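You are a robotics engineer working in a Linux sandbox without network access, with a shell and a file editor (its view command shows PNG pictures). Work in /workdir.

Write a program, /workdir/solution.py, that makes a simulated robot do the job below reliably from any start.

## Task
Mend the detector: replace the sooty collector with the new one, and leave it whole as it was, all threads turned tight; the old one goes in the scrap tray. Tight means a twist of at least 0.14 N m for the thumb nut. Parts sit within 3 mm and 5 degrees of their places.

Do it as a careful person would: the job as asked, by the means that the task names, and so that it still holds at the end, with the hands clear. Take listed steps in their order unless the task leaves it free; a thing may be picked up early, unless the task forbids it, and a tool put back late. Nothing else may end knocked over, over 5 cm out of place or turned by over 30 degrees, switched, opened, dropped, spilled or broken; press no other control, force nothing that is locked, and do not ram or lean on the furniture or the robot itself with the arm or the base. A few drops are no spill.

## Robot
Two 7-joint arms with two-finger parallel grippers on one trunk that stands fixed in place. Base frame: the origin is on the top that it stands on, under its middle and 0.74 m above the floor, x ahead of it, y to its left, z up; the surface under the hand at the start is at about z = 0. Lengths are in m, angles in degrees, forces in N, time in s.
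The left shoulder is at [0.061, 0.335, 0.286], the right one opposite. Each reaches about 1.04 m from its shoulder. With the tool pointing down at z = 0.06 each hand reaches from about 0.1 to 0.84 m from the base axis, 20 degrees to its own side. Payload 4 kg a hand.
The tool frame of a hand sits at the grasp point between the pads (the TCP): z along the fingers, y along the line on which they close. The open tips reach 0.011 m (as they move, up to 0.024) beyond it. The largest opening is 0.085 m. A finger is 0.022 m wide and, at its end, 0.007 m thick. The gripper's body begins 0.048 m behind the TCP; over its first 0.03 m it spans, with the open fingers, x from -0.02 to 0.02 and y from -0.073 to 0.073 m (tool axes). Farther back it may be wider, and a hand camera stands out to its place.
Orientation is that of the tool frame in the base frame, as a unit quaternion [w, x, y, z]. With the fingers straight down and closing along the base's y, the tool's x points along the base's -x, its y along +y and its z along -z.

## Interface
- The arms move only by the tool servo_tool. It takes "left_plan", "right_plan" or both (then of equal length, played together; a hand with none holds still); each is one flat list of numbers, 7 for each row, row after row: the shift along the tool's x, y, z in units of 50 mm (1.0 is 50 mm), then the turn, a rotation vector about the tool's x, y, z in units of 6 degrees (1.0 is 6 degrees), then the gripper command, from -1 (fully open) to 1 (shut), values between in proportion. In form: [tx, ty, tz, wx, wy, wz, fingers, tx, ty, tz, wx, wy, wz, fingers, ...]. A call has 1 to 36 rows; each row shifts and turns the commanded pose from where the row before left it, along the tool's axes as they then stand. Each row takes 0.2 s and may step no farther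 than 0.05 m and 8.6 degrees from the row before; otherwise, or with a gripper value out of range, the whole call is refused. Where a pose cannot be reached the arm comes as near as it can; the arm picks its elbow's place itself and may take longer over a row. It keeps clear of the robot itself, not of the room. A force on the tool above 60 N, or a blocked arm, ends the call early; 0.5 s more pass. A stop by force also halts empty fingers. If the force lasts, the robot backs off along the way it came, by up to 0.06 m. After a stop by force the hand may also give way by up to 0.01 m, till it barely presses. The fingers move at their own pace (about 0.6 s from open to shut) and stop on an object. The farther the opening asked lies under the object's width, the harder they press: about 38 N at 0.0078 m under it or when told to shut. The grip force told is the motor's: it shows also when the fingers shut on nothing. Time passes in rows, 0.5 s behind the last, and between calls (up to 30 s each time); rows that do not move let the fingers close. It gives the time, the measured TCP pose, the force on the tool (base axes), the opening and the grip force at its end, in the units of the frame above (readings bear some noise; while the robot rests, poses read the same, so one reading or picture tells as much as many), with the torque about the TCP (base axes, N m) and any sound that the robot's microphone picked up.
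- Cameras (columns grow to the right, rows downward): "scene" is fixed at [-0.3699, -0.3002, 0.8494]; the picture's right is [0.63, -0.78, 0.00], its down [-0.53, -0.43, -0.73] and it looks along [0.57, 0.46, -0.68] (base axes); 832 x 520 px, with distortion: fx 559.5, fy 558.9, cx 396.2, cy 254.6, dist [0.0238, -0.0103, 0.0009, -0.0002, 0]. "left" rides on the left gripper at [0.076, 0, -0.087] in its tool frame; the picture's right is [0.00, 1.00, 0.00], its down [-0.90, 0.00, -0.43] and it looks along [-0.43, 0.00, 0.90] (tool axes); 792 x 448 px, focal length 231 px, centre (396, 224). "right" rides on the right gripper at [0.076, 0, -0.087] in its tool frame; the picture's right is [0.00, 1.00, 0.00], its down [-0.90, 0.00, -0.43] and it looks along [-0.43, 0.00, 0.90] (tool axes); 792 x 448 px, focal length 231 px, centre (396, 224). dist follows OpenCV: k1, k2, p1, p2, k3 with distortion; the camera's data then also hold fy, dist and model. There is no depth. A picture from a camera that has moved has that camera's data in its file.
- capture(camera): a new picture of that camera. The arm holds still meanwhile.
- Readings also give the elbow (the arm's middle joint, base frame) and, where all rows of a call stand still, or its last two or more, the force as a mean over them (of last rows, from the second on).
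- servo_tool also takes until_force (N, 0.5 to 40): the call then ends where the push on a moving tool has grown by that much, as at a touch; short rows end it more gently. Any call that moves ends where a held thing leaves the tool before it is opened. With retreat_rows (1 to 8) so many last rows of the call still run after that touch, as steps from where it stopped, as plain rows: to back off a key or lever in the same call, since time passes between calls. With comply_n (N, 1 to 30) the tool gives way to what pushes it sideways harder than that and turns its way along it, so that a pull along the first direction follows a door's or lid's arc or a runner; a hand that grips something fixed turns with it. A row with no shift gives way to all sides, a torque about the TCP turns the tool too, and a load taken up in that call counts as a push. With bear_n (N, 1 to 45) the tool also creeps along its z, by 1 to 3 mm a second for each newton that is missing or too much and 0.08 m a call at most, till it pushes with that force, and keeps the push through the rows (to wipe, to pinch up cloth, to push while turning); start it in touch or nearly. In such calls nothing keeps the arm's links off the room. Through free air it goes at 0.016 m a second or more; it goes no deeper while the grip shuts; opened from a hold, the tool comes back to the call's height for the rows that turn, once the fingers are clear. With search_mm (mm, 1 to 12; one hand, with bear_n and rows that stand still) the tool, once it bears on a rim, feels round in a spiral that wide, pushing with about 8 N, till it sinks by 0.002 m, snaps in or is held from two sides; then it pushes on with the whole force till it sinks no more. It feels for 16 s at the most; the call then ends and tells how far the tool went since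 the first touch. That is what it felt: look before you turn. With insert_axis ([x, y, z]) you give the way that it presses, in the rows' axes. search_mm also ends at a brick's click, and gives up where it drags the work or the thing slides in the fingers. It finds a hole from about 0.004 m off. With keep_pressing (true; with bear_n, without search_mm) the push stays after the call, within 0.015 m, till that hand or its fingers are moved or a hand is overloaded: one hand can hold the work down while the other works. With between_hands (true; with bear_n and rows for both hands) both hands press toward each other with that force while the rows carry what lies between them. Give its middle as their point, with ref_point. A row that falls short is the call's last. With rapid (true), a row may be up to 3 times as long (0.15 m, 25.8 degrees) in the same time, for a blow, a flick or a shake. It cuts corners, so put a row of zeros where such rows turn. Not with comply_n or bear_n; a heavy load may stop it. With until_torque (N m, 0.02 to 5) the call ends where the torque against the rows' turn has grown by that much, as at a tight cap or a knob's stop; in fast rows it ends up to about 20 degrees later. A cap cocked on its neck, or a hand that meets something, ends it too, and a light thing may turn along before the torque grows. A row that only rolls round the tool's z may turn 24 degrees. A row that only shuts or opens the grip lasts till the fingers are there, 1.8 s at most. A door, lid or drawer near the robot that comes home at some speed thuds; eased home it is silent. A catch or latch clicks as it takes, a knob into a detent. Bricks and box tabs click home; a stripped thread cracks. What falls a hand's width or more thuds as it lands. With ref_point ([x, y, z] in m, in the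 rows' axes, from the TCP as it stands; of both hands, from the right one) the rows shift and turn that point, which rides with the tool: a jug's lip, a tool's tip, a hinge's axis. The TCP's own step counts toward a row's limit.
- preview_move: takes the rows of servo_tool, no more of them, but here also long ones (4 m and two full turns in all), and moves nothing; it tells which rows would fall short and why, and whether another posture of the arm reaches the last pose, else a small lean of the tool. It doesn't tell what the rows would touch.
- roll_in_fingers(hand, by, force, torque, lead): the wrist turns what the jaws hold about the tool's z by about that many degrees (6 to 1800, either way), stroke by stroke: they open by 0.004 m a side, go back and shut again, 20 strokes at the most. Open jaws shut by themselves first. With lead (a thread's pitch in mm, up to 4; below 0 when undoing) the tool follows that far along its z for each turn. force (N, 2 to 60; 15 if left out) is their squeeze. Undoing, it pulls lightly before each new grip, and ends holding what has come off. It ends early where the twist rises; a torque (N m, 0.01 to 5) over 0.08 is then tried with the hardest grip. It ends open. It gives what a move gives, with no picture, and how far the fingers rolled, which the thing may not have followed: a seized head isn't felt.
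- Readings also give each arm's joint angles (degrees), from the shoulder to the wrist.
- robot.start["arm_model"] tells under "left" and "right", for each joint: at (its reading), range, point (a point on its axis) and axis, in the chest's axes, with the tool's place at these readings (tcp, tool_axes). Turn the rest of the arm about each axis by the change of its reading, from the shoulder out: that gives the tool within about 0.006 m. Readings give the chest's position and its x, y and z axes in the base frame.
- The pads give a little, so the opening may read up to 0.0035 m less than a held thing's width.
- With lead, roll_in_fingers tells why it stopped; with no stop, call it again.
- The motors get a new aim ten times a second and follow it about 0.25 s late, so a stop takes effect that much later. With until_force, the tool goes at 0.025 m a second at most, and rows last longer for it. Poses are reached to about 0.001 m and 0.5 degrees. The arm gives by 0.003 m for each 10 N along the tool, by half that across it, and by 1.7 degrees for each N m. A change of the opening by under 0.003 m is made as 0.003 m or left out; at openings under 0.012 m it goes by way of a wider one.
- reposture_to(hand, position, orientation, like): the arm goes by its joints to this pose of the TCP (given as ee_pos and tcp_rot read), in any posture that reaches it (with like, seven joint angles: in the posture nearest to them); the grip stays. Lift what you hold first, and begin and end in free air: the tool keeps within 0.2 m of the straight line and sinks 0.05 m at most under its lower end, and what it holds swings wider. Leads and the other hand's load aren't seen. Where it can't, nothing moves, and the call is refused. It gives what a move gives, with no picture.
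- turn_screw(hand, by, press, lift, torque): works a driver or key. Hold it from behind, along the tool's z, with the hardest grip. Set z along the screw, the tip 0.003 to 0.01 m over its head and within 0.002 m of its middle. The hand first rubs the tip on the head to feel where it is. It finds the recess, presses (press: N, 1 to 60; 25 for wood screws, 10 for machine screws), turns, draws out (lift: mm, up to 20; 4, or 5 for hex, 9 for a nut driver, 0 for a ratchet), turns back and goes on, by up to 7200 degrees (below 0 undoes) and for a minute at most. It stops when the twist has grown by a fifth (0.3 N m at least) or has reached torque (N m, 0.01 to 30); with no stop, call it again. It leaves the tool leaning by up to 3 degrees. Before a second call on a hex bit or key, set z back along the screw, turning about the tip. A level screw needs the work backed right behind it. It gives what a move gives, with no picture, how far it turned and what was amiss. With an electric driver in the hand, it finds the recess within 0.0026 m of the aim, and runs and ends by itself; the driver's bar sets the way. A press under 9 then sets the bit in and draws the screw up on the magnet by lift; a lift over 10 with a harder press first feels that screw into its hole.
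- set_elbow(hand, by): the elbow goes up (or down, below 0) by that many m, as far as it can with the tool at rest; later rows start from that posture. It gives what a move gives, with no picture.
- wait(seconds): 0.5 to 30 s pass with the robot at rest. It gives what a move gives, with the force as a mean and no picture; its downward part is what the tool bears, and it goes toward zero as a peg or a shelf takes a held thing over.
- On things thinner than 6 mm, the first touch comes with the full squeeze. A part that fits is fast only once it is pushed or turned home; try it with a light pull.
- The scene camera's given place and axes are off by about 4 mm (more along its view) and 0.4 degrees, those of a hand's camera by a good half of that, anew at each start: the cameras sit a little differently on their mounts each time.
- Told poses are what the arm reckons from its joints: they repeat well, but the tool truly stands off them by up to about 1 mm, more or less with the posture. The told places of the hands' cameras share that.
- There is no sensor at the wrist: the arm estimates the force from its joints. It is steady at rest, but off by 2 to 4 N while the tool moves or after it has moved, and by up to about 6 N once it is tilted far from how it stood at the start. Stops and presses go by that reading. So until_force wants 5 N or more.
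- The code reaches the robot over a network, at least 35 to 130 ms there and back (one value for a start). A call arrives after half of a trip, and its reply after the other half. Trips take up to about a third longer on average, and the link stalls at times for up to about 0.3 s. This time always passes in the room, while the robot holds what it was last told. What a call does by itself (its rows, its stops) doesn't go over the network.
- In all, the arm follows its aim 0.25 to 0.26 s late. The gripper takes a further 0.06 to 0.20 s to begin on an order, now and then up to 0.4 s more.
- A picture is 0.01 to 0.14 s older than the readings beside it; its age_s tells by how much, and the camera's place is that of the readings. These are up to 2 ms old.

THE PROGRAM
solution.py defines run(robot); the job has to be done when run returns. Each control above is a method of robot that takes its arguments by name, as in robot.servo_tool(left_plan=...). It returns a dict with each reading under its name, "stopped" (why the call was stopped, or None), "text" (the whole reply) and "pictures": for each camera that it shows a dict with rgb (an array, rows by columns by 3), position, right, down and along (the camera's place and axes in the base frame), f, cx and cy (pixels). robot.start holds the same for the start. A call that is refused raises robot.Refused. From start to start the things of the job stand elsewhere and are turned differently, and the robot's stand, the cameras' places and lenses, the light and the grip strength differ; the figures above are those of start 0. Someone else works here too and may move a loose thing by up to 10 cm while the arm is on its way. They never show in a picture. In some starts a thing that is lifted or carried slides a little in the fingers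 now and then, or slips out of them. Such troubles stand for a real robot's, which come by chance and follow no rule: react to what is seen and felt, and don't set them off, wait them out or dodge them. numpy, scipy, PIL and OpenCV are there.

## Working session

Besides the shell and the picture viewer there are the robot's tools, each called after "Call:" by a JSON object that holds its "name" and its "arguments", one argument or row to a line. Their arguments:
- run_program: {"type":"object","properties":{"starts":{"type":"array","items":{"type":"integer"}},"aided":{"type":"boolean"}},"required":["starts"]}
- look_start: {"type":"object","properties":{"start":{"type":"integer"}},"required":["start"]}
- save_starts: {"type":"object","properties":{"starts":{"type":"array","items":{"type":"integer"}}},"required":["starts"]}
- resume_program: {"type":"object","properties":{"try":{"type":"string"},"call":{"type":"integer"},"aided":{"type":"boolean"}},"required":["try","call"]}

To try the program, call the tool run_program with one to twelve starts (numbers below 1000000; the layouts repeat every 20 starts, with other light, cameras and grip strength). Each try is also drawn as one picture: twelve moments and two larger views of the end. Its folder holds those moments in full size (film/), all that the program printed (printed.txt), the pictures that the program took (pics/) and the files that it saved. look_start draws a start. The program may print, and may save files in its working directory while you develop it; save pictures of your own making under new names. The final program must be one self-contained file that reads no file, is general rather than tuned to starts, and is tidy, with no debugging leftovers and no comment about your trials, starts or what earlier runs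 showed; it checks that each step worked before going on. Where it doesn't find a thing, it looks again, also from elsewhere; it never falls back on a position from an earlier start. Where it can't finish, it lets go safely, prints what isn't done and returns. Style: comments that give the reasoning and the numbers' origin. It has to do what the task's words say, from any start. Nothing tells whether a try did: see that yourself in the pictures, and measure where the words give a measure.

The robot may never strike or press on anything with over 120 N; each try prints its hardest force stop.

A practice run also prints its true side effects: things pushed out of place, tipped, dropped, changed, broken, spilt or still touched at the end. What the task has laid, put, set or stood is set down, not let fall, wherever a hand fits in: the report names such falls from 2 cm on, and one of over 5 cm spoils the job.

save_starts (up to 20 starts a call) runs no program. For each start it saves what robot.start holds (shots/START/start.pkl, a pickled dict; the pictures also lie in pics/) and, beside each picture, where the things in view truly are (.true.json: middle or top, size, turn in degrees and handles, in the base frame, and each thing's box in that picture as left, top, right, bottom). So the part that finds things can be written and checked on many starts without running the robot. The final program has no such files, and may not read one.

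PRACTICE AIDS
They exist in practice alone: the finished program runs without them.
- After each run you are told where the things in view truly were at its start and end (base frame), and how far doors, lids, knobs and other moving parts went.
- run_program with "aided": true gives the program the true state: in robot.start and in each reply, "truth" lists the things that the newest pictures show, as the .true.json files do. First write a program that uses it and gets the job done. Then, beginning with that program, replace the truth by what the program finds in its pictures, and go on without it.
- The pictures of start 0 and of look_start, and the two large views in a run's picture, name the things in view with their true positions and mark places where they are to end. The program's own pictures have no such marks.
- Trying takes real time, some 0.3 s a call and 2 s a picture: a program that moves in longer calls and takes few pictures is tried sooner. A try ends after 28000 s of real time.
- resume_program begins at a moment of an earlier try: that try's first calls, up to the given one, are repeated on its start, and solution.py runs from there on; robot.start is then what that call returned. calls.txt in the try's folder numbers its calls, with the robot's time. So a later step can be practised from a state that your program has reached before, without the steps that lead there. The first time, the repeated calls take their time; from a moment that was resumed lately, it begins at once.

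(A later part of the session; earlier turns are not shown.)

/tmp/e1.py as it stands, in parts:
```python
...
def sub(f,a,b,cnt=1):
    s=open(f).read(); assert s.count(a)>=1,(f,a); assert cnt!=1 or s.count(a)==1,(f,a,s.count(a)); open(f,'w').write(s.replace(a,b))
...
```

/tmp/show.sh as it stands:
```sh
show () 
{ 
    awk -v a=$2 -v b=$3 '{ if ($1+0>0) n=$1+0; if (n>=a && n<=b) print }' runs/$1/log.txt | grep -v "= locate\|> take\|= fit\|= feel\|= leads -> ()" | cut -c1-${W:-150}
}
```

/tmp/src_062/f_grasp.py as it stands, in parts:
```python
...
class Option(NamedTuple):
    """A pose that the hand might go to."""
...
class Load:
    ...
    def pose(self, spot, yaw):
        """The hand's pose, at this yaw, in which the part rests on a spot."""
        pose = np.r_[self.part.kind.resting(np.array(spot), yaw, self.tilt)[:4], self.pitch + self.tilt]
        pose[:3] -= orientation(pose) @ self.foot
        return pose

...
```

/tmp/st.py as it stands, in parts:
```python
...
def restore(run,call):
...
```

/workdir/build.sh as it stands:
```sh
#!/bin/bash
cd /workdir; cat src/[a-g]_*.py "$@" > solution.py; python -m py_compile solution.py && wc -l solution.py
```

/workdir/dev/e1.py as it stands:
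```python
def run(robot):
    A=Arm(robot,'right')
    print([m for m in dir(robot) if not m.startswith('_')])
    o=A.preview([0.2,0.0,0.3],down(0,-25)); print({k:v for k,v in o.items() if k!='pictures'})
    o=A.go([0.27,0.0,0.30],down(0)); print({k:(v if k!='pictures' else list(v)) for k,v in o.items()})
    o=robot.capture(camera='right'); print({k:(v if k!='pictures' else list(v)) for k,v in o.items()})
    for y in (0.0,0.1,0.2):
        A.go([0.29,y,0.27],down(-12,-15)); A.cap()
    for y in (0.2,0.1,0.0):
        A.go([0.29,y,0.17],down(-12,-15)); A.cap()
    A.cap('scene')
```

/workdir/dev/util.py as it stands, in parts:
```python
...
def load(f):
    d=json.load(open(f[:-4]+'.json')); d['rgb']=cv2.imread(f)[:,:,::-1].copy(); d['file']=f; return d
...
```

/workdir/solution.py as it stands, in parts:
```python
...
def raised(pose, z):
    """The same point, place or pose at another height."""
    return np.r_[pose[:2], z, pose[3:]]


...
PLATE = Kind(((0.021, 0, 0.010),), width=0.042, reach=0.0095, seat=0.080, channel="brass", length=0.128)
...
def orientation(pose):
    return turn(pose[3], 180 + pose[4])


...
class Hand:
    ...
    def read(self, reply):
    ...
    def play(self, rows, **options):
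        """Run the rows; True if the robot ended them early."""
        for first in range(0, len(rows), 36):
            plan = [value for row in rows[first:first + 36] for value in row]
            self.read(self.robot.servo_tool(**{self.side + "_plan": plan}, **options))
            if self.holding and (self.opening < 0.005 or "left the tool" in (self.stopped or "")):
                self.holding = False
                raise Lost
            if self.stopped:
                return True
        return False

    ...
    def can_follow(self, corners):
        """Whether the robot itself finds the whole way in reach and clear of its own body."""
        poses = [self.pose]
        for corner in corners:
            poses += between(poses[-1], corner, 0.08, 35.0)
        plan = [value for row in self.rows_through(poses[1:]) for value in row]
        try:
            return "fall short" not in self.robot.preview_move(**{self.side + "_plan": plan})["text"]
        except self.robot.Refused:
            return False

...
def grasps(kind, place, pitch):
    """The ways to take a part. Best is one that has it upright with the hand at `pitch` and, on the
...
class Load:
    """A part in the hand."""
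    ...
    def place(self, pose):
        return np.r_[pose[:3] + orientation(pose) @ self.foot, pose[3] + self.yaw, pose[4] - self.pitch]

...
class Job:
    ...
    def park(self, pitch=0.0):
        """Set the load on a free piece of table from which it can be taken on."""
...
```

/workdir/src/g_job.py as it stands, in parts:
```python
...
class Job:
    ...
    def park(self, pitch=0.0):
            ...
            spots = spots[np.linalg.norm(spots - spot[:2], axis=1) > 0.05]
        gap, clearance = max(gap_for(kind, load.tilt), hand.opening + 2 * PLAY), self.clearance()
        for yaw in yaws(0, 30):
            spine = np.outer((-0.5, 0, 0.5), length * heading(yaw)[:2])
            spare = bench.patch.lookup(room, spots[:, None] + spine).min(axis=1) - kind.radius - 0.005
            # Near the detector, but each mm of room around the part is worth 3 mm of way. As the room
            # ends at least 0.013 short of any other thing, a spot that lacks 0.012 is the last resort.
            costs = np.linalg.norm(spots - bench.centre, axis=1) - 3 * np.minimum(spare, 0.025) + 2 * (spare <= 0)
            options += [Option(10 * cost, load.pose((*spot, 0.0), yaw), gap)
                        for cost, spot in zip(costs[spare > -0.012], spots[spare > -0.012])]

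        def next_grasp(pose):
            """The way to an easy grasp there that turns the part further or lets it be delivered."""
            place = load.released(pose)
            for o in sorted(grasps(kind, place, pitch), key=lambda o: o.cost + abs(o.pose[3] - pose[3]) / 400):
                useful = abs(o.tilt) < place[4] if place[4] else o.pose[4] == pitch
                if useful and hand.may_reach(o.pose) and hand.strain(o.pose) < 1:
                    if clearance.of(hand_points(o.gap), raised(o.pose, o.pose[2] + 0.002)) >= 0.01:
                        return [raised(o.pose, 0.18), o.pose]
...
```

```bash
cd /workdir; cp -r src /tmp/src_064; ./build.sh; awk 'length>120' solution.py | wc -l; wc -l solution.py; python -m pyflakes solution.py 2>&1 | head; python -c "import ast;ast.parse(open('solution.py').read())"; grep -n -i "shim\|pickle\|open(\|truth\|debug" solution.py; md5sum solution.py
```

```text
2027 solution.py
0
2027 solution.py
python3.13: No module named pyflakes
976c4c89febb6dc4265dcf47d998fc87  solution.py
```

Call:
{"name": "run_program", "arguments": {
  "starts": [500,501,502,503,504,505,506,507,508,509,510,519]
}}

```text
start 500: the program ran to its end; ended at 1140 s after 646 calls; force stops 0; side effects: none; picture: runs/065_start500/film.png
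truly, at the start (base frame, m): new collector middle [0.115, 0.047, 0.022], turned -99.0 degrees; detector chimney middle [0.138, 0.135, 0.083], turned -90.0 degrees; clamp plate middle [0.138, 0.135, 0.085], turned -90.0 degrees; thumb nut middle [0.138, 0.185, 0.097], turned -90.0 degrees; thumb nut middle [0.138, 0.085, 0.097], turned -90.0 degrees; scrap tray top [0.118, -0.165, 0.004], turned -90.0 degrees; leaflet middle [0.392, 0.1, 0.133], turned -102.0 degrees
truly, at the end (base frame, m): detector chimney middle [0.138, 0.136, 0.083], turned -90.0 degrees; clamp plate middle [0.139, 0.136, 0.085], turned -90.0 degrees; thumb nut middle [0.138, 0.185, 0.097], turned -67.0 degrees; thumb nut middle [0.138, 0.085, 0.097], turned -44.0 degrees; sooty collector middle [0.119, -0.138, 0.026], turned -39.0 degrees; scrap tray top [0.118, -0.165, 0.004], turned -90.0 degrees; scrap tray middle [0.118, -0.165, 0.013], turned -90.0 degrees; leaflet middle [0.392, 0.1, 0.133], turned -102.0 degrees
The collector is replaced, both nuts are tight and the old collector is in the tray.

start 501: the program ran to its end; ended at 1417 s after 835 calls; force stops 0; side effects: none; picture: runs/065_start501/film.png
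truly, at the start (base frame, m): detector chimney middle [0.038, 0.135, 0.083], turned -90.0 degrees; clamp plate middle [0.038, 0.135, 0.085], turned -90.0 degrees; thumb nut middle [0.038, 0.185, 0.097], turned -90.0 degrees; thumb nut middle [0.038, 0.085, 0.097], turned -90.0 degrees; scrap tray top [0.018, -0.165, 0.004], turned -90.0 degrees; leaflet middle [0.309, 0.256, 0.133], turned -93.0 degrees
truly, at the end (base frame, m): detector chimney middle [0.038, 0.136, 0.083], turned -90.0 degrees; clamp plate middle [0.039, 0.136, 0.085], turned -90.0 degrees; thumb nut middle [0.038, 0.185, 0.097], turned -33.0 degrees; thumb nut middle [0.038, 0.085, 0.097], turned -111.0 degrees; sooty collector middle [0.019, -0.137, 0.026], turned -61.0 degrees; scrap tray top [0.018, -0.165, 0.004], turned -90.0 degrees; scrap tray middle [0.018, -0.165, 0.013], turned -90.0 degrees
The collector is replaced, both nuts are tight and the old collector is in the tray.

start 502: the program ran to its end; ended at 1109 s after 607 calls; force stops 0; side effects: none; picture: runs/065_start502/film.png
truly, at the start (base frame, m): new collector middle [0.182, -0.018, 0.022], turned 170.0 degrees; detector chimney middle [0.138, 0.135, 0.083], turned -90.0 degrees; clamp plate middle [0.138, 0.135, 0.085], turned -90.0 degrees; thumb nut middle [0.138, 0.185, 0.097], turned -90.0 degrees; thumb nut middle [0.138, 0.085, 0.097], turned -90.0 degrees; scrap tray top [0.118, -0.165, 0.004], turned -90.0 degrees; leaflet middle [0.337, 0.163, 0.133], turned -86.0 degrees; scrap tray middle [0.118, -0.165, 0.013], turned -90.0 degrees
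truly, at the end (base frame, m): new collector middle [0.138, 0.136, 0.07], turned 170.0 degrees; detector chimney middle [0.138, 0.136, 0.083], turned -90.0 degrees; clamp plate middle [0.138, 0.136, 0.085], turned -90.0 degrees; thumb nut middle [0.138, 0.185, 0.097], turned -58.0 degrees; thumb nut middle [0.138, 0.085, 0.097], turned -50.0 degrees; sooty collector middle [0.119, -0.14, 0.026], turned -90.0 degrees; scrap tray top [0.118, -0.165, 0.004], turned -90.0 degrees; scrap tray middle [0.118, -0.165, 0.013], turned -90.0 degrees; leaflet middle [0.337, 0.163, 0.133], turned -86.0 degrees
The collector is replaced, both nuts are tight and the old collector is in the tray.

start 503: the program ran to its end; ended at 1076 s after 591 calls; force stops 0; side effects: none; picture: runs/065_start503/film.png
truly, at the start (base frame, m): new collector middle [0.258, -0.018, 0.022], turned 24.0 degrees; detector chimney middle [0.138, 0.135, 0.083], turned -90.0 degrees; clamp plate middle [0.138, 0.135, 0.085], turned -90.0 degrees; thumb nut middle [0.138, 0.185, 0.097], turned -90.0 degrees; thumb nut middle [0.138, 0.085, 0.097], turned -90.0 degrees; scrap tray top [0.118, -0.165, 0.004], turned -90.0 degrees; leaflet middle [0.378, 0.251, 0.133], turned -93.0 degrees; scrap tray middle [0.118, -0.165, 0.013], turned -90.0 degrees
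truly, at the end (base frame, m): detector chimney middle [0.138, 0.135, 0.083], turned -90.0 degrees; clamp plate middle [0.139, 0.136, 0.085], turned -90.0 degrees; thumb nut middle [0.138, 0.185, 0.097], turned -71.0 degrees; thumb nut middle [0.138, 0.085, 0.097], turned -39.0 degrees; sooty collector middle [0.118, -0.139, 0.026], turned -89.0 degrees; scrap tray top [0.118, -0.165, 0.004], turned -90.0 degrees; scrap tray middle [0.118, -0.165, 0.013], turned -90.0 degrees
The collector is replaced, both nuts are tight and the old collector is in the tray.

start 504: the program ran to its end; ended at 1074 s after 605 calls; force stops 0; side effects: none; picture: runs/065_start504/film.png
truly, at the start (base frame, m): new collector middle [0.281, 0.146, 0.022], turned -114.0 degrees; detector chimney middle [0.138, 0.135, 0.083], turned -90.0 degrees; clamp plate middle [0.138, 0.135, 0.085], turned -90.0 degrees; thumb nut middle [0.138, 0.185, 0.097], turned -90.0 degrees; thumb nut middle [0.138, 0.085, 0.097], turned -90.0 degrees; scrap tray top [0.184, -0.045, 0.004], turned 11.0 degrees; leaflet middle [0.441, 0.111, 0.133], turned -96.0 degrees; scrap tray middle [0.184, -0.045, 0.013], turned 11.0 degrees
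truly, at the end (base frame, m): new collector middle [0.138, 0.135, 0.07], turned -115.0 degrees; detector chimney middle [0.138, 0.135, 0.083], turned -90.0 degrees; clamp plate middle [0.139, 0.136, 0.085], turned 90.0 degrees; thumb nut middle [0.138, 0.185, 0.097], turned -72.0 degrees; thumb nut middle [0.138, 0.085, 0.097], turned -41.0 degrees; sooty collector middle [0.184, -0.045, 0.026], turned -90.0 degrees; scrap tray top [0.184, -0.045, 0.004], turned 11.0 degrees; scrap tray middle [0.184, -0.045, 0.013], turned 11.0 degrees; leaflet middle [0.441, 0.111, 0.133], turned -96.0 degrees
The collector is replaced, both nuts are tight and the old collector is in the tray.

start 505: the program ran to its end; ended at 1427 s after 878 calls; force stops 0; side effects: none; picture: runs/065_start505/film.png
truly, at the start (base frame, m): new collector middle [0.056, -0.145, 0.022], turned 26.0 degrees; detector chimney middle [0.138, 0.085, 0.083], turned -90.0 degrees; clamp plate middle [0.138, 0.085, 0.085], turned -90.0 degrees; thumb nut middle [0.138, 0.135, 0.097], turned -90.0 degrees; thumb nut middle [0.138, 0.035, 0.097], turned -90.0 degrees; scrap tray top [0.184, -0.058, 0.004], turned -179.0 degrees; leaflet middle [0.456, 0.03, 0.133], turned -100.0 degrees; scrap tray middle [0.184, -0.058, 0.013], turned -179.0 degrees
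truly, at the end (base frame, m): new collector middle [0.138, 0.086, 0.07], turned 26.0 degrees; detector chimney middle [0.138, 0.086, 0.083], turned -90.0 degrees; clamp plate middle [0.138, 0.086, 0.085], turned -91.0 degrees; thumb nut middle [0.138, 0.135, 0.097], turned -53.0 degrees; thumb nut middle [0.138, 0.035, 0.097], turned 158.0 degrees; sooty collector middle [0.183, -0.058, 0.026], turned -88.0 degrees; scrap tray top [0.184, -0.058, 0.004], turned -179.0 degrees; scrap tray middle [0.184, -0.058, 0.013], turned -179.0 degrees; leaflet middle [0.456, 0.03, 0.133], turned -100.0 degrees
The collector is replaced, both nuts are tight and the old collector is in the tray.

start 506: the program ran to its end; ended at 1166 s after 679 calls; force stops 0; side effects: none; picture: runs/065_start506/film.png
truly, at the start (base frame, m): new collector middle [0.091, -0.031, 0.022], turned -75.0 degrees; detector chimney middle [0.138, 0.135, 0.083], turned -90.0 degrees; clamp plate middle [0.138, 0.135, 0.085], turned -90.0 degrees; thumb nut middle [0.138, 0.185, 0.097], turned -90.0 degrees; thumb nut middle [0.138, 0.085, 0.097], turned -90.0 degrees; scrap tray top [0.118, -0.165, 0.004], turned -90.0 degrees; leaflet middle [0.304, 0.086, 0.133], turned -86.0 degrees
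truly, at the end (base frame, m): new collector middle [0.138, 0.135, 0.07], turned -78.0 degrees; detector chimney middle [0.139, 0.135, 0.083], turned -90.0 degrees; clamp plate middle [0.2, 0.005, 0.005], turned -64.0 degrees; thumb nut middle [0.014, 0.12, 0.007], turned 136.0 degrees; sooty collector middle [0.117, -0.14, 0.026], turned -105.0 degrees; scrap tray top [0.118, -0.165, 0.004], turned -90.0 degrees; leaflet middle [0.324, 0.092, 0.133], turned -81.0 degrees; scrap tray middle [0.118, -0.165, 0.013], turned -90.0 degrees
Stopped while fitting the clamp plate: found no place to set down the clamp plate.
Not done: fitting the clamp plate; screwing on the first nut; screwing on the second nut; tightening the first nut; checking the scrap tray.

start 507: the program ran to its end; ended at 1105 s after 597 calls; force stops 0; side effects: none; picture: runs/065_start507/film.png
truly, at the start (base frame, m): new collector middle [0.017, 0.235, 0.022], turned -124.0 degrees; detector chimney middle [0.138, 0.135, 0.083], turned -90.0 degrees; clamp plate middle [0.138, 0.135, 0.085], turned -90.0 degrees; thumb nut middle [0.138, 0.185, 0.097], turned -90.0 degrees; thumb nut middle [0.138, 0.085, 0.097], turned -90.0 degrees; scrap tray top [0.118, -0.165, 0.004], turned -90.0 degrees; leaflet middle [0.372, 0.019, 0.133], turned -84.0 degrees
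truly, at the end (base frame, m): detector chimney middle [0.138, 0.136, 0.083], turned -89.0 degrees; clamp plate middle [0.138, 0.136, 0.085], turned -91.0 degrees; thumb nut middle [0.138, 0.185, 0.097], turned -59.0 degrees; thumb nut middle [0.138, 0.085, 0.097], turned -66.0 degrees; sooty collector middle [0.119, -0.137, 0.026], turned -30.0 degrees; scrap tray top [0.118, -0.165, 0.004], turned -90.0 degrees; scrap tray middle [0.118, -0.165, 0.013], turned -90.0 degrees; leaflet middle [0.372, 0.019, 0.133], turned -84.0 degrees
The collector is replaced, both nuts are tight and the old collector is in the tray.

start 508: the program ran to its end; ended at 996 s after 568 calls; force stops 0; side effects: none; picture: runs/065_start508/film.png
truly, at the start (base frame, m): new collector middle [0.231, 0.24, 0.022], turned 154.0 degrees; detector chimney middle [0.138, 0.135, 0.083], turned -90.0 degrees; clamp plate middle [0.138, 0.135, 0.085], turned -90.0 degrees; thumb nut middle [0.138, 0.185, 0.097], turned -90.0 degrees; thumb nut middle [0.138, 0.085, 0.097], turned -90.0 degrees; scrap tray top [0.118, -0.165, 0.004], turned -90.0 degrees; leaflet middle [0.442, 0.057, 0.133], turned -105.0 degrees
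truly, at the end (base frame, m): detector chimney middle [0.138, 0.135, 0.083], turned -89.0 degrees; clamp plate middle [0.139, 0.136, 0.085], turned -90.0 degrees; thumb nut middle [0.138, 0.185, 0.097], turned -77.0 degrees; thumb nut middle [0.138, 0.085, 0.097], turned -41.0 degrees; sooty collector middle [0.116, -0.14, 0.026], turned -90.0 degrees; scrap tray top [0.118, -0.165, 0.004], turned -90.0 degrees; scrap tray middle [0.118, -0.165, 0.013], turned -90.0 degrees; leaflet middle [0.442, 0.057, 0.133], turned -105.0 degrees
The collector is replaced, both nuts are tight and the old collector is in the tray.

start 509: the program ran to its end; ended at 1087 s after 595 calls; force stops 0; side effects: none; picture: runs/065_start509/film.png
truly, at the start (base frame, m): new collector middle [0.145, 0.011, 0.022], turned 163.0 degrees; detector chimney middle [0.138, 0.135, 0.083], turned -90.0 degrees; clamp plate middle [0.138, 0.135, 0.085], turned -90.0 degrees; thumb nut middle [0.138, 0.185, 0.097], turned -90.0 degrees; thumb nut middle [0.138, 0.085, 0.097], turned -90.0 degrees; sooty collector middle [0.138, 0.135, 0.07], turned -90.0 degrees; scrap tray top [0.118, -0.165, 0.004], turned -90.0 degrees; leaflet middle [0.45, 0.164, 0.133], turned -81.0 degrees
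truly, at the end (base frame, m): new collector middle [0.138, 0.136, 0.07], turned 173.0 degrees; detector chimney middle [0.138, 0.136, 0.083], turned -96.0 degrees; clamp plate middle [0.139, 0.136, 0.085], turned -90.0 degrees; thumb nut middle [0.138, 0.185, 0.097], turned -64.0 degrees; thumb nut middle [0.138, 0.085, 0.097], turned -73.0 degrees; sooty collector middle [0.116, -0.137, 0.026], turned -86.0 degrees; scrap tray top [0.118, -0.165, 0.004], turned -90.0 degrees; scrap tray middle [0.118, -0.165, 0.013], turned -90.0 degrees
The collector is replaced, both nuts are tight and the old collector is in the tray.

start 510: the program ran to its end; ended at 1358 s after 867 calls; force stops 0; side effects: none; picture: runs/065_start510/film.png
truly, at the start (base frame, m): new collector middle [0.045, -0.105, 0.022], turned 128.0 degrees; detector chimney middle [0.138, 0.185, 0.083], turned -90.0 degrees; clamp plate middle [0.138, 0.185, 0.085], turned -90.0 degrees; thumb nut middle [0.138, 0.235, 0.097], turned -90.0 degrees; thumb nut middle [0.138, 0.135, 0.097], turned -90.0 degrees; scrap tray top [0.181, -0.021, 0.004], turned -95.0 degrees; leaflet middle [0.42, 0.073, 0.133], turned -87.0 degrees; scrap tray middle [0.181, -0.021, 0.013], turned -95.0 degrees
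truly, at the end (base frame, m): detector chimney middle [0.138, 0.186, 0.083], turned -91.0 degrees; clamp plate middle [0.139, 0.186, 0.085], turned -90.0 degrees; thumb nut middle [0.138, 0.235, 0.097], turned -119.0 degrees; thumb nut middle [0.138, 0.135, 0.097], turned 10.0 degrees; sooty collector middle [0.18, -0.021, 0.026], turned -90.0 degrees; scrap tray top [0.181, -0.021, 0.004], turned -95.0 degrees; scrap tray middle [0.181, -0.021, 0.013], turned -95.0 degrees; leaflet middle [0.42, 0.073, 0.133], turned -87.0 degrees
The collector is replaced, both nuts are tight and the old collector is in the tray.

start 519: the program ran to its end; ended at 1200 s after 683 calls; force stops 0; side effects: none; picture: runs/065_start519/film.png
truly, at the start (base frame, m): new collector middle [0.148, 0.03, 0.022], turned 59.0 degrees; detector chimney middle [0.062, -0.135, 0.083], turned 90.0 degrees; clamp plate middle [0.062, -0.135, 0.085], turned 90.0 degrees; thumb nut middle [0.062, -0.185, 0.097], turned 90.0 degrees; thumb nut middle [0.062, -0.085, 0.097], turned 90.0 degrees; sooty collector middle [0.062, -0.135, 0.07], turned 90.0 degrees; scrap tray top [0.082, 0.165, 0.004], turned 90.0 degrees
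truly, at the end (base frame, m): new collector middle [0.062, -0.135, 0.07], turned 60.0 degrees; detector chimney middle [0.062, -0.136, 0.083], turned 84.0 degrees; clamp plate middle [0.062, -0.136, 0.085], turned 89.0 degrees; thumb nut middle [0.062, -0.185, 0.097], turned 117.0 degrees; thumb nut middle [0.062, -0.085, 0.097], turned 151.0 degrees; sooty collector middle [0.083, 0.137, 0.026], turned 30.0 degrees; scrap tray top [0.082, 0.165, 0.004], turned 90.0 degrees; scrap tray middle [0.082, 0.165, 0.013], turned 90.0 degrees; leaflet middle [-0.239, -0.089, 0.133], turned 93.0 degrees
The collector is replaced, both nuts are tight and the old collector is in the tray.
```

View /workdir/runs/065_start506/film.png

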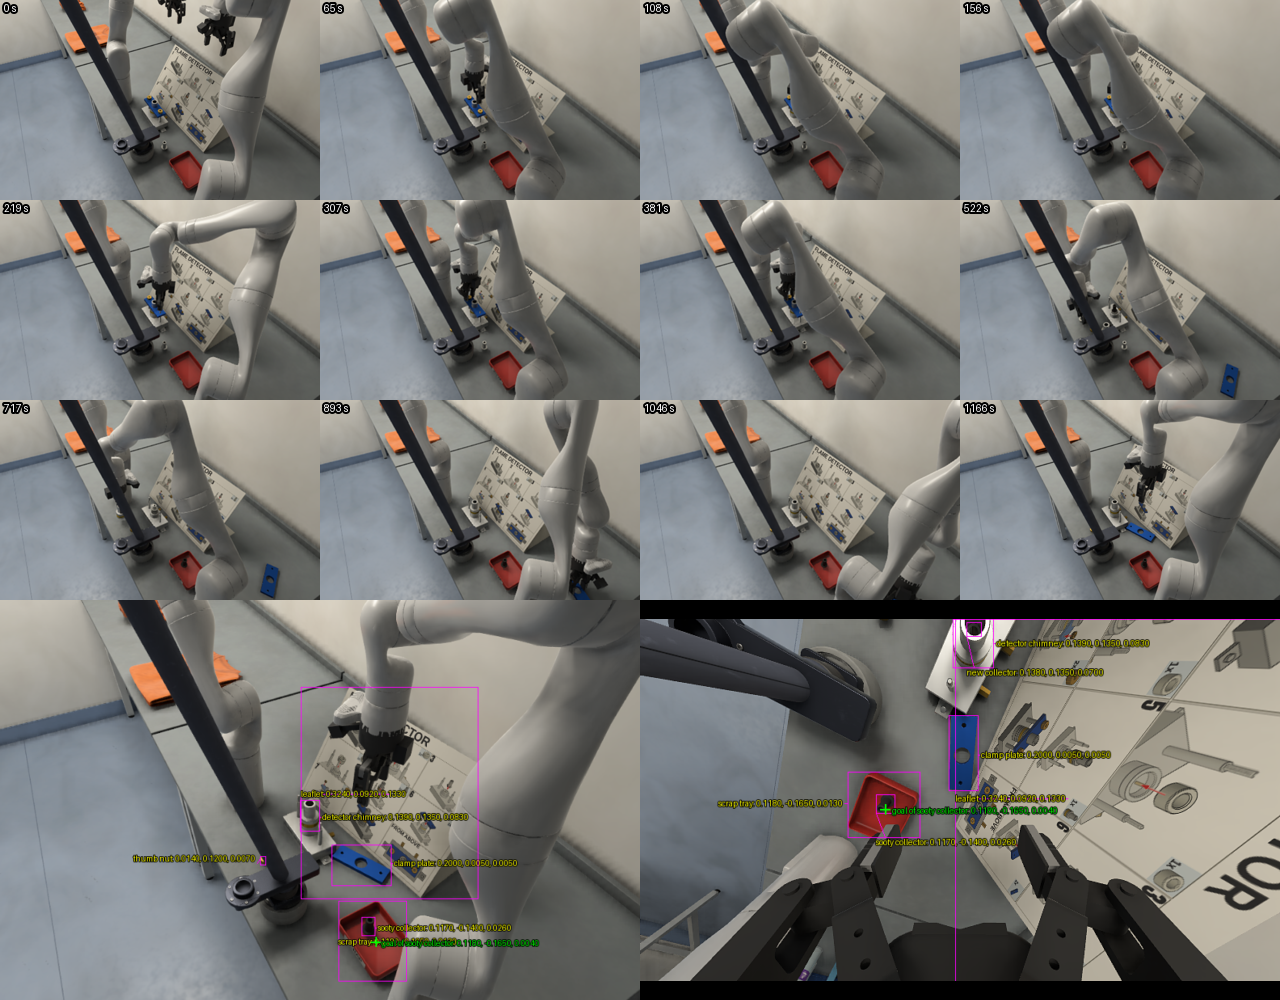

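```bash
cd /workdir; cp solution.py /tmp/solution_065.py; ls runs/065_start506 runs/065_start506/film; ls runs/065_start506/pics | grep png | tr '\n' ' '; awk '{print $1":"$2":"$4}' runs/065_start506/calls.txt | sed 's/servo_tool/s/;s/preview_move/p/;s/capture/CAP/' | sed -n '520,680p' | tr '\n' ' '
```

```text
runs/065_start506:
calls.txt
film
film.png
pics
printed.txt
solution.py

runs/065_start506/film:
00_0s.png
01_65s.png
02_108s.png
03_156s.png
04_219s.png
05_307s.png
06_381s.png
07_522s.png
08_717s.png
09_893s.png
10_1046s.png
11_1166s.png
000_left.png 000_right.png 000_scene.png 006_right.png 011_right.png 016_right.png 021_right.png 026_right.png 032_right.png 037_right.png 046_right.png 133_right.png 138_right.png 142_right.png 148_right.png 152_right.png 167_right.png 265_right.png 283_right.png 299_right.png 315_right.png 324_right.png 332_right.png 337_right.png 341_right.png 356_right.png 360_right.png 369_right.png 374_right.png 381_right.png 386_right.png 393_right.png 398_right.png 405_right.png 409_right.png 417_right.png 426_right.png 430_right.png 438_right.png 447_right.png 451_right.png 459_right.png 464_right.png 471_right.png 475_right.png 484_right.png 494_right.png 498_right.png 507_right.png 515_right.png 519_right.png 523_right.png 528_right.png 532_right.png 545_right.png 549_right.png 561_right.png 565_right.png 585_right.png 589_right.png 604_right.png 608_right.png 621_right.png 625_right.png 638_right.png 642_right.png 657_right.png 661_right.png 677_right.png 681_right.png 711_right.png 715_right.png 520:944.3:s 521:946.3:s 522:947.3:s 523:948.4:s 524:949.9:p 525:951.3:s 526:952.6:s 527:954.0:s 528:955.4:s 529:956.7:s 530:958.1:s 531:959.5:s 532:960.8:s 533:961.9:wait 534:962.0:CAP 535:963.1:s 536:965.3:s 537:966.4:wait 538:966.5:CAP 539:968.1:s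 540:969.1:wait 541:970.6:s 542:973.7:p 543:975.1:s 544:976.5:s 545:977.3:s 546:979.3:s 547:980.4:s 548:981.6:s 549:983.0:p 550:984.4:s 551:985.3:s 552:986.4:wait 553:986.5:CAP 554:987.7:s 555:989.8:s 556:990.9:wait 557:991.0:CAP 558:992.6:s 559:993.7:wait 560:995.1:s 561:998.0:p 562:1000.0:s 563:1001.9:s 564:1003.0:s 565:1004.2:s 566:1005.5:p 567:1006.9:s 568:1008.0:wait 569:1008.0:CAP 570:1009.2:s 571:1011.4:s 572:1012.4:wait 573:1012.5:CAP 574:1014.1:s 575:1015.2:wait 576:1016.6:s 577:1019.5:p 578:1020.8:s 579:1022.2:s 580:1024.1:s 581:1025.1:s 582:1026.2:s 583:1027.6:p 584:1029.0:s 585:1030.0:wait 586:1030.1:CAP 587:1031.3:s 588:1033.4:s 589:1034.5:wait 590:1034.6:CAP 591:1036.4:s 592:1037.5:wait 593:1039.0:s 594:1041.8:p 595:1043.1:s 596:1044.5:s 597:1046.4:s 598:1047.8:s 599:1049.0:s 600:1050.4:p 601:1051.8:s 602:1052.7:s 603:1053.8:wait 604:1053.8:CAP 605:1055.0:s 606:1057.2:s 607:1058.3:wait 608:1058.3:CAP 609:1060.2:s 610:1061.2:wait 611:1062.7:s 612:1065.7:p 613:1067.1:s 614:1068.4:s 615:1069.8:s 616:1071.2:s 617:1073.2:s 618:1074.1:s 619:1075.3:s 620:1076.7:p 621:1078.1:s 622:1079.1:s 623:1080.1:wait 624:1080.2:CAP 625:1081.4:s 626:1083.5:s 627:1084.6:wait 628:1084.7:CAP 629:1086.6:s 630:1087.7:wait 631:1089.1:s 632:1092.2:p 633:1092.3:p 634:1092.6:p 635:1093.9:s 636:1095.3:s 637:1096.7:s 638:1098.0:s 639:1099.4:s 640:1100.8:s 641:1102.1:s 642:1103.5:s 643:1104.9:s 644:1106.2:s 645:1107.6:s 646:1109.0:s 647:1110.3:s 648:1111.7:s 649:1112.5:s 650:1114.1:s 651:1115.3:s 652:1116.5:s 653:1118.1:p 654:1119.4:s 655:1120.4:s 656:1121.5:wait 657:1121.5:CAP 658:1122.7:s 659:1124.8:s 660:1125.9:wait 661:1126.0:CAP 662:1127.7:s 663:1128.7:wait 664:1130.2:s 665:1133.2:p 666:1133.8:p 667:1135.1:s 668:1136.7:s 669:1138.0:s 670:1139.4:s 671:1140.8:s 672:1142.1:s 673:1143.3:s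 674:1154.8:s 675:1156.1:s 676:1157.3:s 677:1158.5:s 678:1159.4:s 679:1166.1:s 
```

```bash
cd /workdir; cat runs/065_start506/pics/507_right.json | head -c 900; echo; python - <<'E'
import json,glob,numpy as np
for f in sorted(glob.glob('runs/065_start506/pics/*_right.json'),key=lambda f:int(f.split('/')[-1].split('_')[0])):
    n=int(f.split('/')[-1].split('_')[0])
    if n<255: continue
    j=json.load(open(f)); p=np.array(j['position']); r,d,a=(np.array(j[k]) for k in('right','down','along'))
    x=-0.9*d-0.43*a; z=-0.43*d+0.9*a; x/=np.linalg.norm(x); z/=np.linalg.norm(z)
    tcp=p-0.076*x+0.087*z
    print(n,tcp.round(3),'yaw %.0f pitch %.0f'%(np.degrees(np.arctan2(-r[0],r[1])),np.degrees(np.arctan2(x[2],-z[2]))))
E
```

```text
{"position": [0.1419, 0.2131, 0.247], "right": [1.0, -0.01, -0.0036], "down": [-0.0075, -0.9041, 0.4273], "along": [-0.0074, -0.4273, -0.9041], "f": 230.9, "cx": 396.0, "cy": 224.0, "age_s": 0.045}
265 [0.139 0.136 0.154] yaw -90 pitch -0
283 [0.138 0.136 0.159] yaw -136 pitch 0
299 [0.138 0.135 0.135] yaw -120 pitch 0
315 [0.139 0.138 0.139] yaw -105 pitch -12
324 [ 0.119 -0.137  0.116] yaw -120 pitch -12
332 [ 0.133 -0.131  0.165] yaw -150 pitch -15
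337 [ 0.095 -0.032  0.091] yaw 165 pitch -18
341 [ 0.094 -0.03   0.041] yaw 165 pitch -18
356 [ 0.351 -0.278  0.089] yaw 90 pitch -0
360 [ 0.35  -0.278  0.039] yaw 90 pitch 0
369 [0.136 0.135 0.132] yaw 135 pitch 0
374 [0.138 0.136 0.087] yaw 135 pitch 1
381 [-0.003  0.201  0.076] yaw -180 pitch -0
386 [-0.002  0.2    0.025] yaw 180 pitch 0
393 [0.138 0.136 0.137] yaw -120 pitch -0
398 [0.138 0.136 0.084] yaw -120 pitch 0
405 [0.061 0.074 0.109] yaw -120 pitch -0
409 [0.062 0.074 0.057] yaw -120 pitch -0
417 [0.138 0.136 0.188] yaw -135 pitch 0
426 [-0.002  0.2    0.107] yaw 180 pitch -0
430 [-0.002  0.2    0.058] yaw 180 pitch 0
438 [0.138 0.136 0.191] yaw -135 pitch -0
447 [ 0.159 -0.038  0.108] yaw -30 pitch -0
451 [ 0.16  -0.04   0.057] yaw -30 pitch -0
459 [0.136 0.134 0.189] yaw -135 pitch 0
464 [0.137 0.135 0.107] yaw -135 pitch -0
471 [ 0.368 -0.343  0.075] yaw -150 pitch -0
475 [ 0.366 -0.344  0.025] yaw -150 pitch 0
484 [0.136 0.134 0.16 ] yaw -90 pitch 0
494 [ 0.335 -0.294  0.075] yaw -180 pitch -0
498 [ 0.337 -0.293  0.025] yaw -180 pitch 1
507 [0.141 0.137 0.16 ] yaw -91 pitch 0
515 [ 0.308 -0.38   0.219] yaw -120 pitch 0
519 [ 0.287 -0.353  0.074] yaw -150 pitch -15
523 [ 0.314 -0.311  0.06 ] yaw 60 pitch 15
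528 [ 0.294 -0.342  0.077] yaw 78 pitch 18
532 [ 0.295 -0.343  0.026] yaw 78 pitch 18
545 [ 0.274 -0.292  0.077] yaw 30 pitch 18
549 [ 0.276 -0.292  0.027] yaw 30 pitch 18
561 [ 0.225 -0.274  0.077] yaw 60 pitch 18
565 [ 0.225 -0.273  0.026] yaw 60 pitch 18
585 [ 0.246 -0.338  0.077] yaw -150 pitch -24
589 [ 0.246 -0.339  0.027] yaw -150 pitch -24
604 [ 0.339 -0.387  0.077] yaw -150 pitch -18
608 [ 0.338 -0.389  0.026] yaw -151 pitch -18
621 [ 0.262 -0.386  0.077] yaw -150 pitch -24
625 [ 0.265 -0.385  0.027] yaw -150 pitch -24
638 [ 0.199 -0.326  0.076] yaw 180 pitch -24
642 [ 0.194 -0.327  0.027] yaw 180 pitch -24
657 [ 0.215 -0.386  0.077] yaw -150 pitch -24
661 [ 0.214 -0.387  0.027] yaw -150 pitch -24
677 [ 0.259 -0.238  0.076] yaw 120 pitch -24
681 [ 0.261 -0.241  0.027] yaw 120 pitch -24
711 [ 0.009 -0.206  0.076] yaw -60 pitch -24
715 [ 0.011 -0.209  0.028] yaw -61 pitch -24
```

```bash
cd /workdir; cat /tmp/st.py; cat /tmp/e1.py; ls -d runs/*_start*06 runs/*_start*26 runs/*_start*46 runs/*_start*66 runs/*_start6 2>/dev/null; grep -n "awkward" src/*.py; cat dev/again.py
```

```text
import sys,pickle,zlib,time; sys.path.insert(0,'/workdir')
from solution import *
KINDS=dict(NUT=NUT,PLATE=PLATE,EDGEWISE=EDGEWISE,CHIMNEY=CHIMNEY,RING=RING,SOOTY=SOOTY,COLLECTOR=COLLECTOR)
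def restore(run,call):
    ST=pickle.loads(zlib.decompress(pickle.load(open(f'/workdir/runs/{run}/states.pkl','rb'))[call]))
    self=Job.__new__(Job); self.side,self.idle=ST['side'],ST['idle']; self.load=self.came_from=None; self.bumps=0
    h=self.hand=Hand.__new__(Hand); vars(h).update(ST['hand'])
    b=self.bench=Bench(ST['bench']['centre'],ST['bench']['yaw']); vars(b).update(ST['bench'])
    b.parts=[Part(**dict(p,kind=KINDS[p['kind']])) for p in ST['parts']]
    *self.nuts, self.plate, self.chimney, self.ring, self.old, self.new = b.parts
    return self
import re
def sub(f,a,b,cnt=1):
    s=open(f).read(); assert s.count(a)>=1,(f,a); assert cnt!=1 or s.count(a)==1,(f,a,s.count(a)); open(f,'w').write(s.replace(a,b))
B,C,D,E,F,G=[f'/workdir/src/{n}.py' for n in ('b_parts','c_vision','d_hand','e_bench','f_grasp','g_job')]
A='/workdir/src/a_head.py'
runs/016_start6
runs/019_start6
runs/020_start6
runs/032_start106
runs/037_start6
runs/039_start6
runs/040_start6
runs/041_start206
runs/045_start226
runs/046_start306
runs/052_start406
runs/059_start426
runs/062_start446
runs/064_start466
runs/065_start506
src/e_bench.py:14:    awkward: list = field(default_factory=list)    # spots from which it could only be moved elsewhere
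src/g_job.py:508:            load.part.awkward.append(load.part.spot)
src/g_job.py:509:        for spot in load.part.awkward:
# again.py RUN CALL [last step]  -> /tmp/res.py : restores the job's saved state at that call and goes on from there
import sys,pickle,zlib,base64
run,call=sys.argv[1],int(sys.argv[2]); S=pickle.load(open(f'/workdir/runs/{run}/states.pkl','rb'))
if call not in S: print({n:pickle.loads(zlib.decompress(s))['tag'] for n,s in S.items() if abs(n-call)<150}); sys.exit()
count=int(sys.argv[3]) if len(sys.argv)>3 else 99
open('/tmp/res.py','w').write(f"""
_ST=_pk.loads(_zl.decompress(_b64.b64decode({base64.b64encode(S[call])!r})))
_STATE['n']={call}
def _job_init(self,robot):
    self.robot=robot; self.side,self.idle=_ST['side'],_ST['idle']; self.load=self.came_from=None; self.bumps=0
    h=self.hand=Hand.__new__(Hand); vars(h).update(_ST['hand']); h.robot=robot
    b=self.bench=Bench(_ST['bench']['centre'],_ST['bench']['yaw']); vars(b).update(_ST['bench'])
    b.parts=[Part(**dict(p,kind=_KINDS[p['kind']])) for p in _ST['parts']]
    *self.nuts, self.plate, self.chimney, self.ring, self.old, self.new = b.parts
    if _ST['load']: self.load=Load(**dict(_ST['load'],part=b.parts[_ST['load']['part']]))
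Job.__init__=_job_init
_all_steps=_steps
def _steps(self):
    L=_all_steps(self); i=[n for n,_ in L].index(_ST['step']); L=L[i:i+{count}]
    if _ST['tag'][0]=='search':
        L.insert(0,('search',lambda:self.search([p for p in self.bench.parts if p.name==_ST['tag'][1]][0])))
    return L
""")
print(pickle.loads(zlib.decompress(S[call]))['tag'])
```

```bash
cd /workdir; python - <<'E'
exec(open('/tmp/e1.py').read())
sub(G,"""            load.part.awkward.append(load.part.spot)
        for spot in load.part.awkward:
            spots = spots[np.linalg.norm(spots - spot[:2], axis=1) > 0.05]
""","""            # That a well gripped part has slid says little against the spot which it came from.
            load.part.awkward += [load.part.spot] * (1 if load.exact else 8)
        shunned = 0.05 * sum(np.linalg.norm(spots - spot[:2], axis=1) < 0.05 for spot in load.part.awkward)
""")
sub(G,"""            options += [Option(10 * cost, load.pose((*spot, 0.0), yaw), gap)
                        for cost, spot in zip(costs[spare > -0.012], spots[spare > -0.012])]
""","""            options += [Option(10 * cost, load.pose((*spot, 0.0), yaw), gap)
                        for cost, spot in zip((costs + shunned)[spare > -0.012], spots[spare > -0.012])]
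""")
sub(E,"awkward: list = field(default_factory=list)    # spots from which it could only be moved elsewhere","awkward: list = field(default_factory=list)    # spots that led nowhere; each entry weighs as 0.05 of way")
E
./build.sh; python dev/again.py 064_start466 0 | head -c 100; python - <<'E'
import pickle,zlib
for r in ('064_start466','062_start446','059_start426'):
    S=pickle.load(open(f'/workdir/runs/{r}/states.pkl','rb'))
    print(r,{n:pickle.loads(zlib.decompress(s))['tag'][1][:22] for n,s in S.items()})
E
grep -h "set_down" runs/064_start466/log.txt runs/062_start446/log.txt | cut -c1-90
```

```text
2027 solution.py
{29: ('take', 'first thumb nut'), 101: ('take', 'second thumb nut')}
064_start466 {29: 'first thumb nut', 101: 'second thumb nut', 192: 'clamp plate', 208: 'chimney', 223: 'insulator ring', 238: 'sooty collector', 259: 'new collector', 278: 'new collector', 301: 'insulator ring', 324: 'chimney', 347: 'clamp plate', 370: 'clamp plate', 382: 'clamp plate', 404: 'clamp plate', 433: 'first thumb nut', 568: 'second thumb nut', 679: 'tightening the first n', 712: 'checking the scrap tra'}
062_start446 {29: 'first thumb nut', 101: 'second thumb nut', 192: 'clamp plate', 208: 'chimney', 223: 'insulator ring', 240: 'sooty collector', 261: 'new collector', 278: 'new collector', 301: 'insulator ring', 324: 'chimney', 347: 'clamp plate', 381: 'first thumb nut', 488: 'second thumb nut', 603: 'tightening the first n', 636: 'checking the scrap tra'}
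059_start426 {29: 'first thumb nut', 101: 'second thumb nut', 193: 'clamp plate', 209: 'chimney', 224: 'insulator ring', 241: 'sooty collector', 262: 'new collector', 279: 'new collector', 302: 'insulator ring', 325: 'chimney', 348: 'clamp plate', 372: 'first thumb nut', 475: 'second thumb nut', 598: 'tightening the first n', 631: 'checking the scrap tra'}
101 t=222     = set_down [0.0460 0.1520 0.0265 -30.0 0.0] -> None [0.0457 0.1520 0.0766 -2
192 t=380     = set_down [-0.0020 0.2000 0.0265 0.0 0.0] -> None [-0.0028 0.1997 0.0766 -0
208 t=415     = set_down [0.3658 -0.2957 0.0250 -60.0 -0.2] -> None [0.3645 -0.2963 0.0752
223 t=447     = set_down [0.0300 0.0878 0.0577 -90.0 0.0] -> None [0.0299 0.0875 0.1080 -8
238 t=472     = set_down [-0.0184 0.1367 0.0260 -60.0 -0.1] -> None [-0.0181 0.1362 0.0762
255 t=503   = set_down [0.1187 -0.1356 0.0456 -120.0 -11.9] -> None [0.1187 -0.1357 0.0955
278 t=544     = set_down [0.1580 -0.0510 0.0412 -90.0 -17.9] -> None [0.1577 -0.0507 0.091
404 t=745     = set_down [0.3597 -0.3176 0.0271 -210.0 -23.9] -> None [0.3602 -0.3171 0.07
101 t=217     = set_down [0.0300 0.1680 0.0265 -30.0 0.0] -> None [0.0303 0.1677 0.0767 -3
192 t=372     = set_down [-0.0020 0.1040 0.0265 -60.0 0.0] -> None [-0.0016 0.1043 0.0768 
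208 t=405     = set_down [0.3660 -0.3278 0.0245 -90.0 0.1] -> None [0.3658 -0.3286 0.0743 
223 t=436     = set_down [0.1577 -0.0238 0.0579 -30.0 0.1] -> None [0.1576 -0.0239 0.1082 
240 t=461     = set_down [-0.0182 0.2001 0.0258 -30.0 0.1] -> None [-0.0180 0.2008 0.0766 
257 t=492   = set_down [0.1192 -0.1347 0.0439 -120.0 -12.2] -> None [0.1191 -0.1346 0.0940
278 t=531     = set_down [0.0460 0.1241 0.0405 -90.0 -17.7] -> None [0.0462 0.1235 0.0910 
```

```bash
cd /workdir; cat > /tmp/t6.py <<'E'
exec(open('/tmp/st.py').read())
import solution as S
def trial(run,call,awk,place,pitch,yaw):
    j=restore(run,call); h=j.hand; h.can_follow=lambda c:True
    p=j.plate; p.place=np.array([*place,0,yaw,0.]); p.seated=False; p.awkward=[np.array([*a,0.]) for a,n in awk for _ in range(n)]
    o=[o for o in grasps(PLATE,p.place,0.) if o.pose[4]==pitch and abs(o.pose[3]-yaw)<1][0]
    h.pose=raised(o.pose,o.pose[2]+0.015); h.opening=0.042
    foot=orientation(o.pose).T@(p.place[:3]-o.pose[:3])
    j.load=Load(p,foot,0.,float(pitch),0.,False)
    calls=[]
    ap=j.approach
    def approach(options,lift,without=(),sequel=None):
        r=ap(options,lift,without,sequel) if sequel else ap(options,lift,without)
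        calls.append((bool(sequel),None if r is None else (round(r.cost,1),r.pose.round(3).tolist()))); return r
    j.approach=approach; j.travel=lambda c:bool(c); j.set_down=lambda pose:None
    t=time.time()
    try: j.park(0.)
    except Failure as e: calls.append(str(e))
    print(run,pitch,yaw,calls,'%.1fs'%(time.time()-t))
for run,call in(('064_start466',347),('062_start446',347),('059_start426',348)):
    trial(run,call,[((0.366,-0.344),1),((0.336,-0.294),1)],(0.295,-0.343),18,78)
    trial(run,call,[((0.366,-0.344),8),((0.336,-0.294),8)],(0.246,-0.339),-24,-150)
E
python /tmp/t6.py; . /tmp/show.sh; W=150 show 064_start466 347 432 | grep -v "leads\|  T " | head -50
```

```text
064_start466 18 78 [(True, (np.float64(4.6), [0.353, -0.302, 0.027, -60.0, 18.0]))] 2.3s
064_start466 -24 -150 [(True, (np.float64(8.1), [0.358, -0.301, 0.027, -210.0, -24.0]))] 2.3s
062_start446 18 78 [(True, (np.float64(5.0), [0.353, -0.286, 0.027, -60.0, 18.0]))] 2.1s
062_start446 -24 -150 [(True, (np.float64(8.1), [0.358, -0.301, 0.027, -210.0, -24.0]))] 2.3s
059_start426 18 78 [(True, (np.float64(4.9), [0.353, -0.302, 0.027, -60.0, 18.0]))] 2.1s
059_start426 -24 -150 [(True, (np.float64(8.4), [0.355, -0.304, 0.027, -240.0, -24.0]))] 2.2s
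347 t=648 STEP fitting the clamp plate
347 t=648 > carry clamp plate f
350 t=657     = approach -> O(0.0 [0.3652 -0.2965 0.0245 -60.0 0.0] t0 g60) 
352 t=658     = sight -> True clamp plate [0.3656 -0.2969 -0.0000 -60.0 0.0] 
357 t=666     = approach -> O(8.0 [0.3656 -0.2969 0.0245 -60.0 0.0] t0 g60) 
359 t=667     = sight -> True clamp plate [0.3850 -0.2242 -0.0000 -61.9 0.0] 
359 t=667     = approach -> None 
359 t=667     = approach -> None 
359 t=667     ! reach_for Cornered found no clear way to the clamp plate
359 t=667   ! take Cornered found no clear way to the clamp plate
361 t=672      preview right hand would fall short: row 18 (row 18: joint 4 at its end (1 is at the shoulder); sh ort by 0.055 m and 0.0 degrees; no c
362 t=672      preview right hand would fall short: row 22 (row 22: joint 4 at its end (1 is at the shoulder); sh ort by 0.055 m and 0.0 degrees; no c
363 t=672      preview right hand would fall short: row 18 (row 18: joint 4 at its end (1 is at the shoulder); sh ort by 0.017 m and 0.0 degrees; no c
364 t=672      preview right hand would fall short: row 22 (row 22: joint 4 at its end (1 is at the shoulder); sh ort by 0.016 m and 0.0 degrees; no c
367 t=684   = approach -> O(2.3 [0.4123 -0.2754 0.0340 -300.0 0.0] t0 g0) 
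370 t=696   > search clamp plate
372 t=700     = approach -> O(0.0 [0.2968 -0.2463 0.2200 -270.0 0.0] t0 g0) 
374 t=702     > confirm clamp plate [0.2922 -0.2513 0.0000 116.0 0.0]
376 t=708       = approach -> O(0.8 [0.2870 -0.2483 0.0741 -210.0 -15.0] t0 g0) 
380 t=715       = approach -> O(1.2 [0.3047 -0.2296 0.1300 -300.0 0.0] t0 g0) 
382 t=716       = sight -> True clamp plate [0.2933 -0.2537 0.0000 116.9 0.0] 
382 t=716     < confirm -> (True (V V)) 
389 t=726     = approach -> O(5.4 [0.2977 -0.2622 0.0269 -243.1 -24.0] t0 g60) 
391 t=727     = sight -> True clamp plate [0.2906 -0.2498 0.0000 117.0 0.0] 
395 t=731     = reach_for -> (O(5.4 [0.2950 -0.2584 0.0269 -243.0 -24.0] t0 g60) True) clamp plate [0.2898 -0.2476 0.0001 117.1 0.0] 
397 t=734     = grip -> None 41.900 [0.0007 0.0000 0.0294] -23.856 0.000 False 
398 t=736   > fit_on [0.1382 0.1349 0.0800] ((0 -450.263) (3 -270.263) (0 -90.263) (3 89.737) (0 269.737))
398 t=736   < fit_on -> False 
398 t=736   > park 0.000
401 t=741     = approach -> O(4.2 [0.3597 -0.3176 0.0271 -210.0 -23.9] t0 g60) 
404 t=745     = set_down [0.3597 -0.3176 0.0271 -210.0 -23.9] -> None [0.3602 -0.3171 0.0775 -210.1 -23.7] 
408 t=750     = approach -> O(0.0 [0.3509 -0.3116 0.0245 -210.1 0.0] t0 g60) 
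410 t=752     = sight -> True clamp plate [0.3566 -0.3146 -0.0000 149.9 0.0] 
412 t=755     = approach -> O(0.0 [0.3566 -0.3146 0.0245 -210.1 0.0] t0 g60) 
414 t=756     = sight -> True clamp plate [0.3563 -0.3145 -0.0000 149.9 0.0] 
418 t=760     = reach_for -> (O(0.0 [0.3563 -0.3145 0.0245 -210.1 0.0] t0 g60) True) clamp plate [0.3562 -0.3142 -0.0001 149.9 0.0] cpu4
420 t=764     = grip -> None 41.900 [-0.0000 0.0000 0.0249] 0.023 0.000 True 
421 t=765   > fit_on [0.1382 0.1349 0.0800] ((0 -450.262) (3 -270.262) (0 -90.262) (3 89.738) (0 269.738))
424 t=778     = approach -> O(0.0 [0.1382 0.1350 0.1449 -90.3 0.0] t0 g60) 
426 t=779     stray mm 0.095 K0.042 0.009
426 t=779     = load_stray 0.009 -> 0.000 [0.1395 0.1359 0.1337 269.5 -0.0] 
431 t=786     stray mm 0.068 K0.042 0
431 t=786     = load_stray 0 -> 0.000 [0.1383 0.1347 0.0799 269.5 -0.3] 
431 t=786   < fit_on -> True 
```

```bash
cd /workdir; awk 'length>120' solution.py | wc -l; cp -r src /tmp/src_066; ./build.sh dev/shim.py
```

```text
0
2150 solution.py
```

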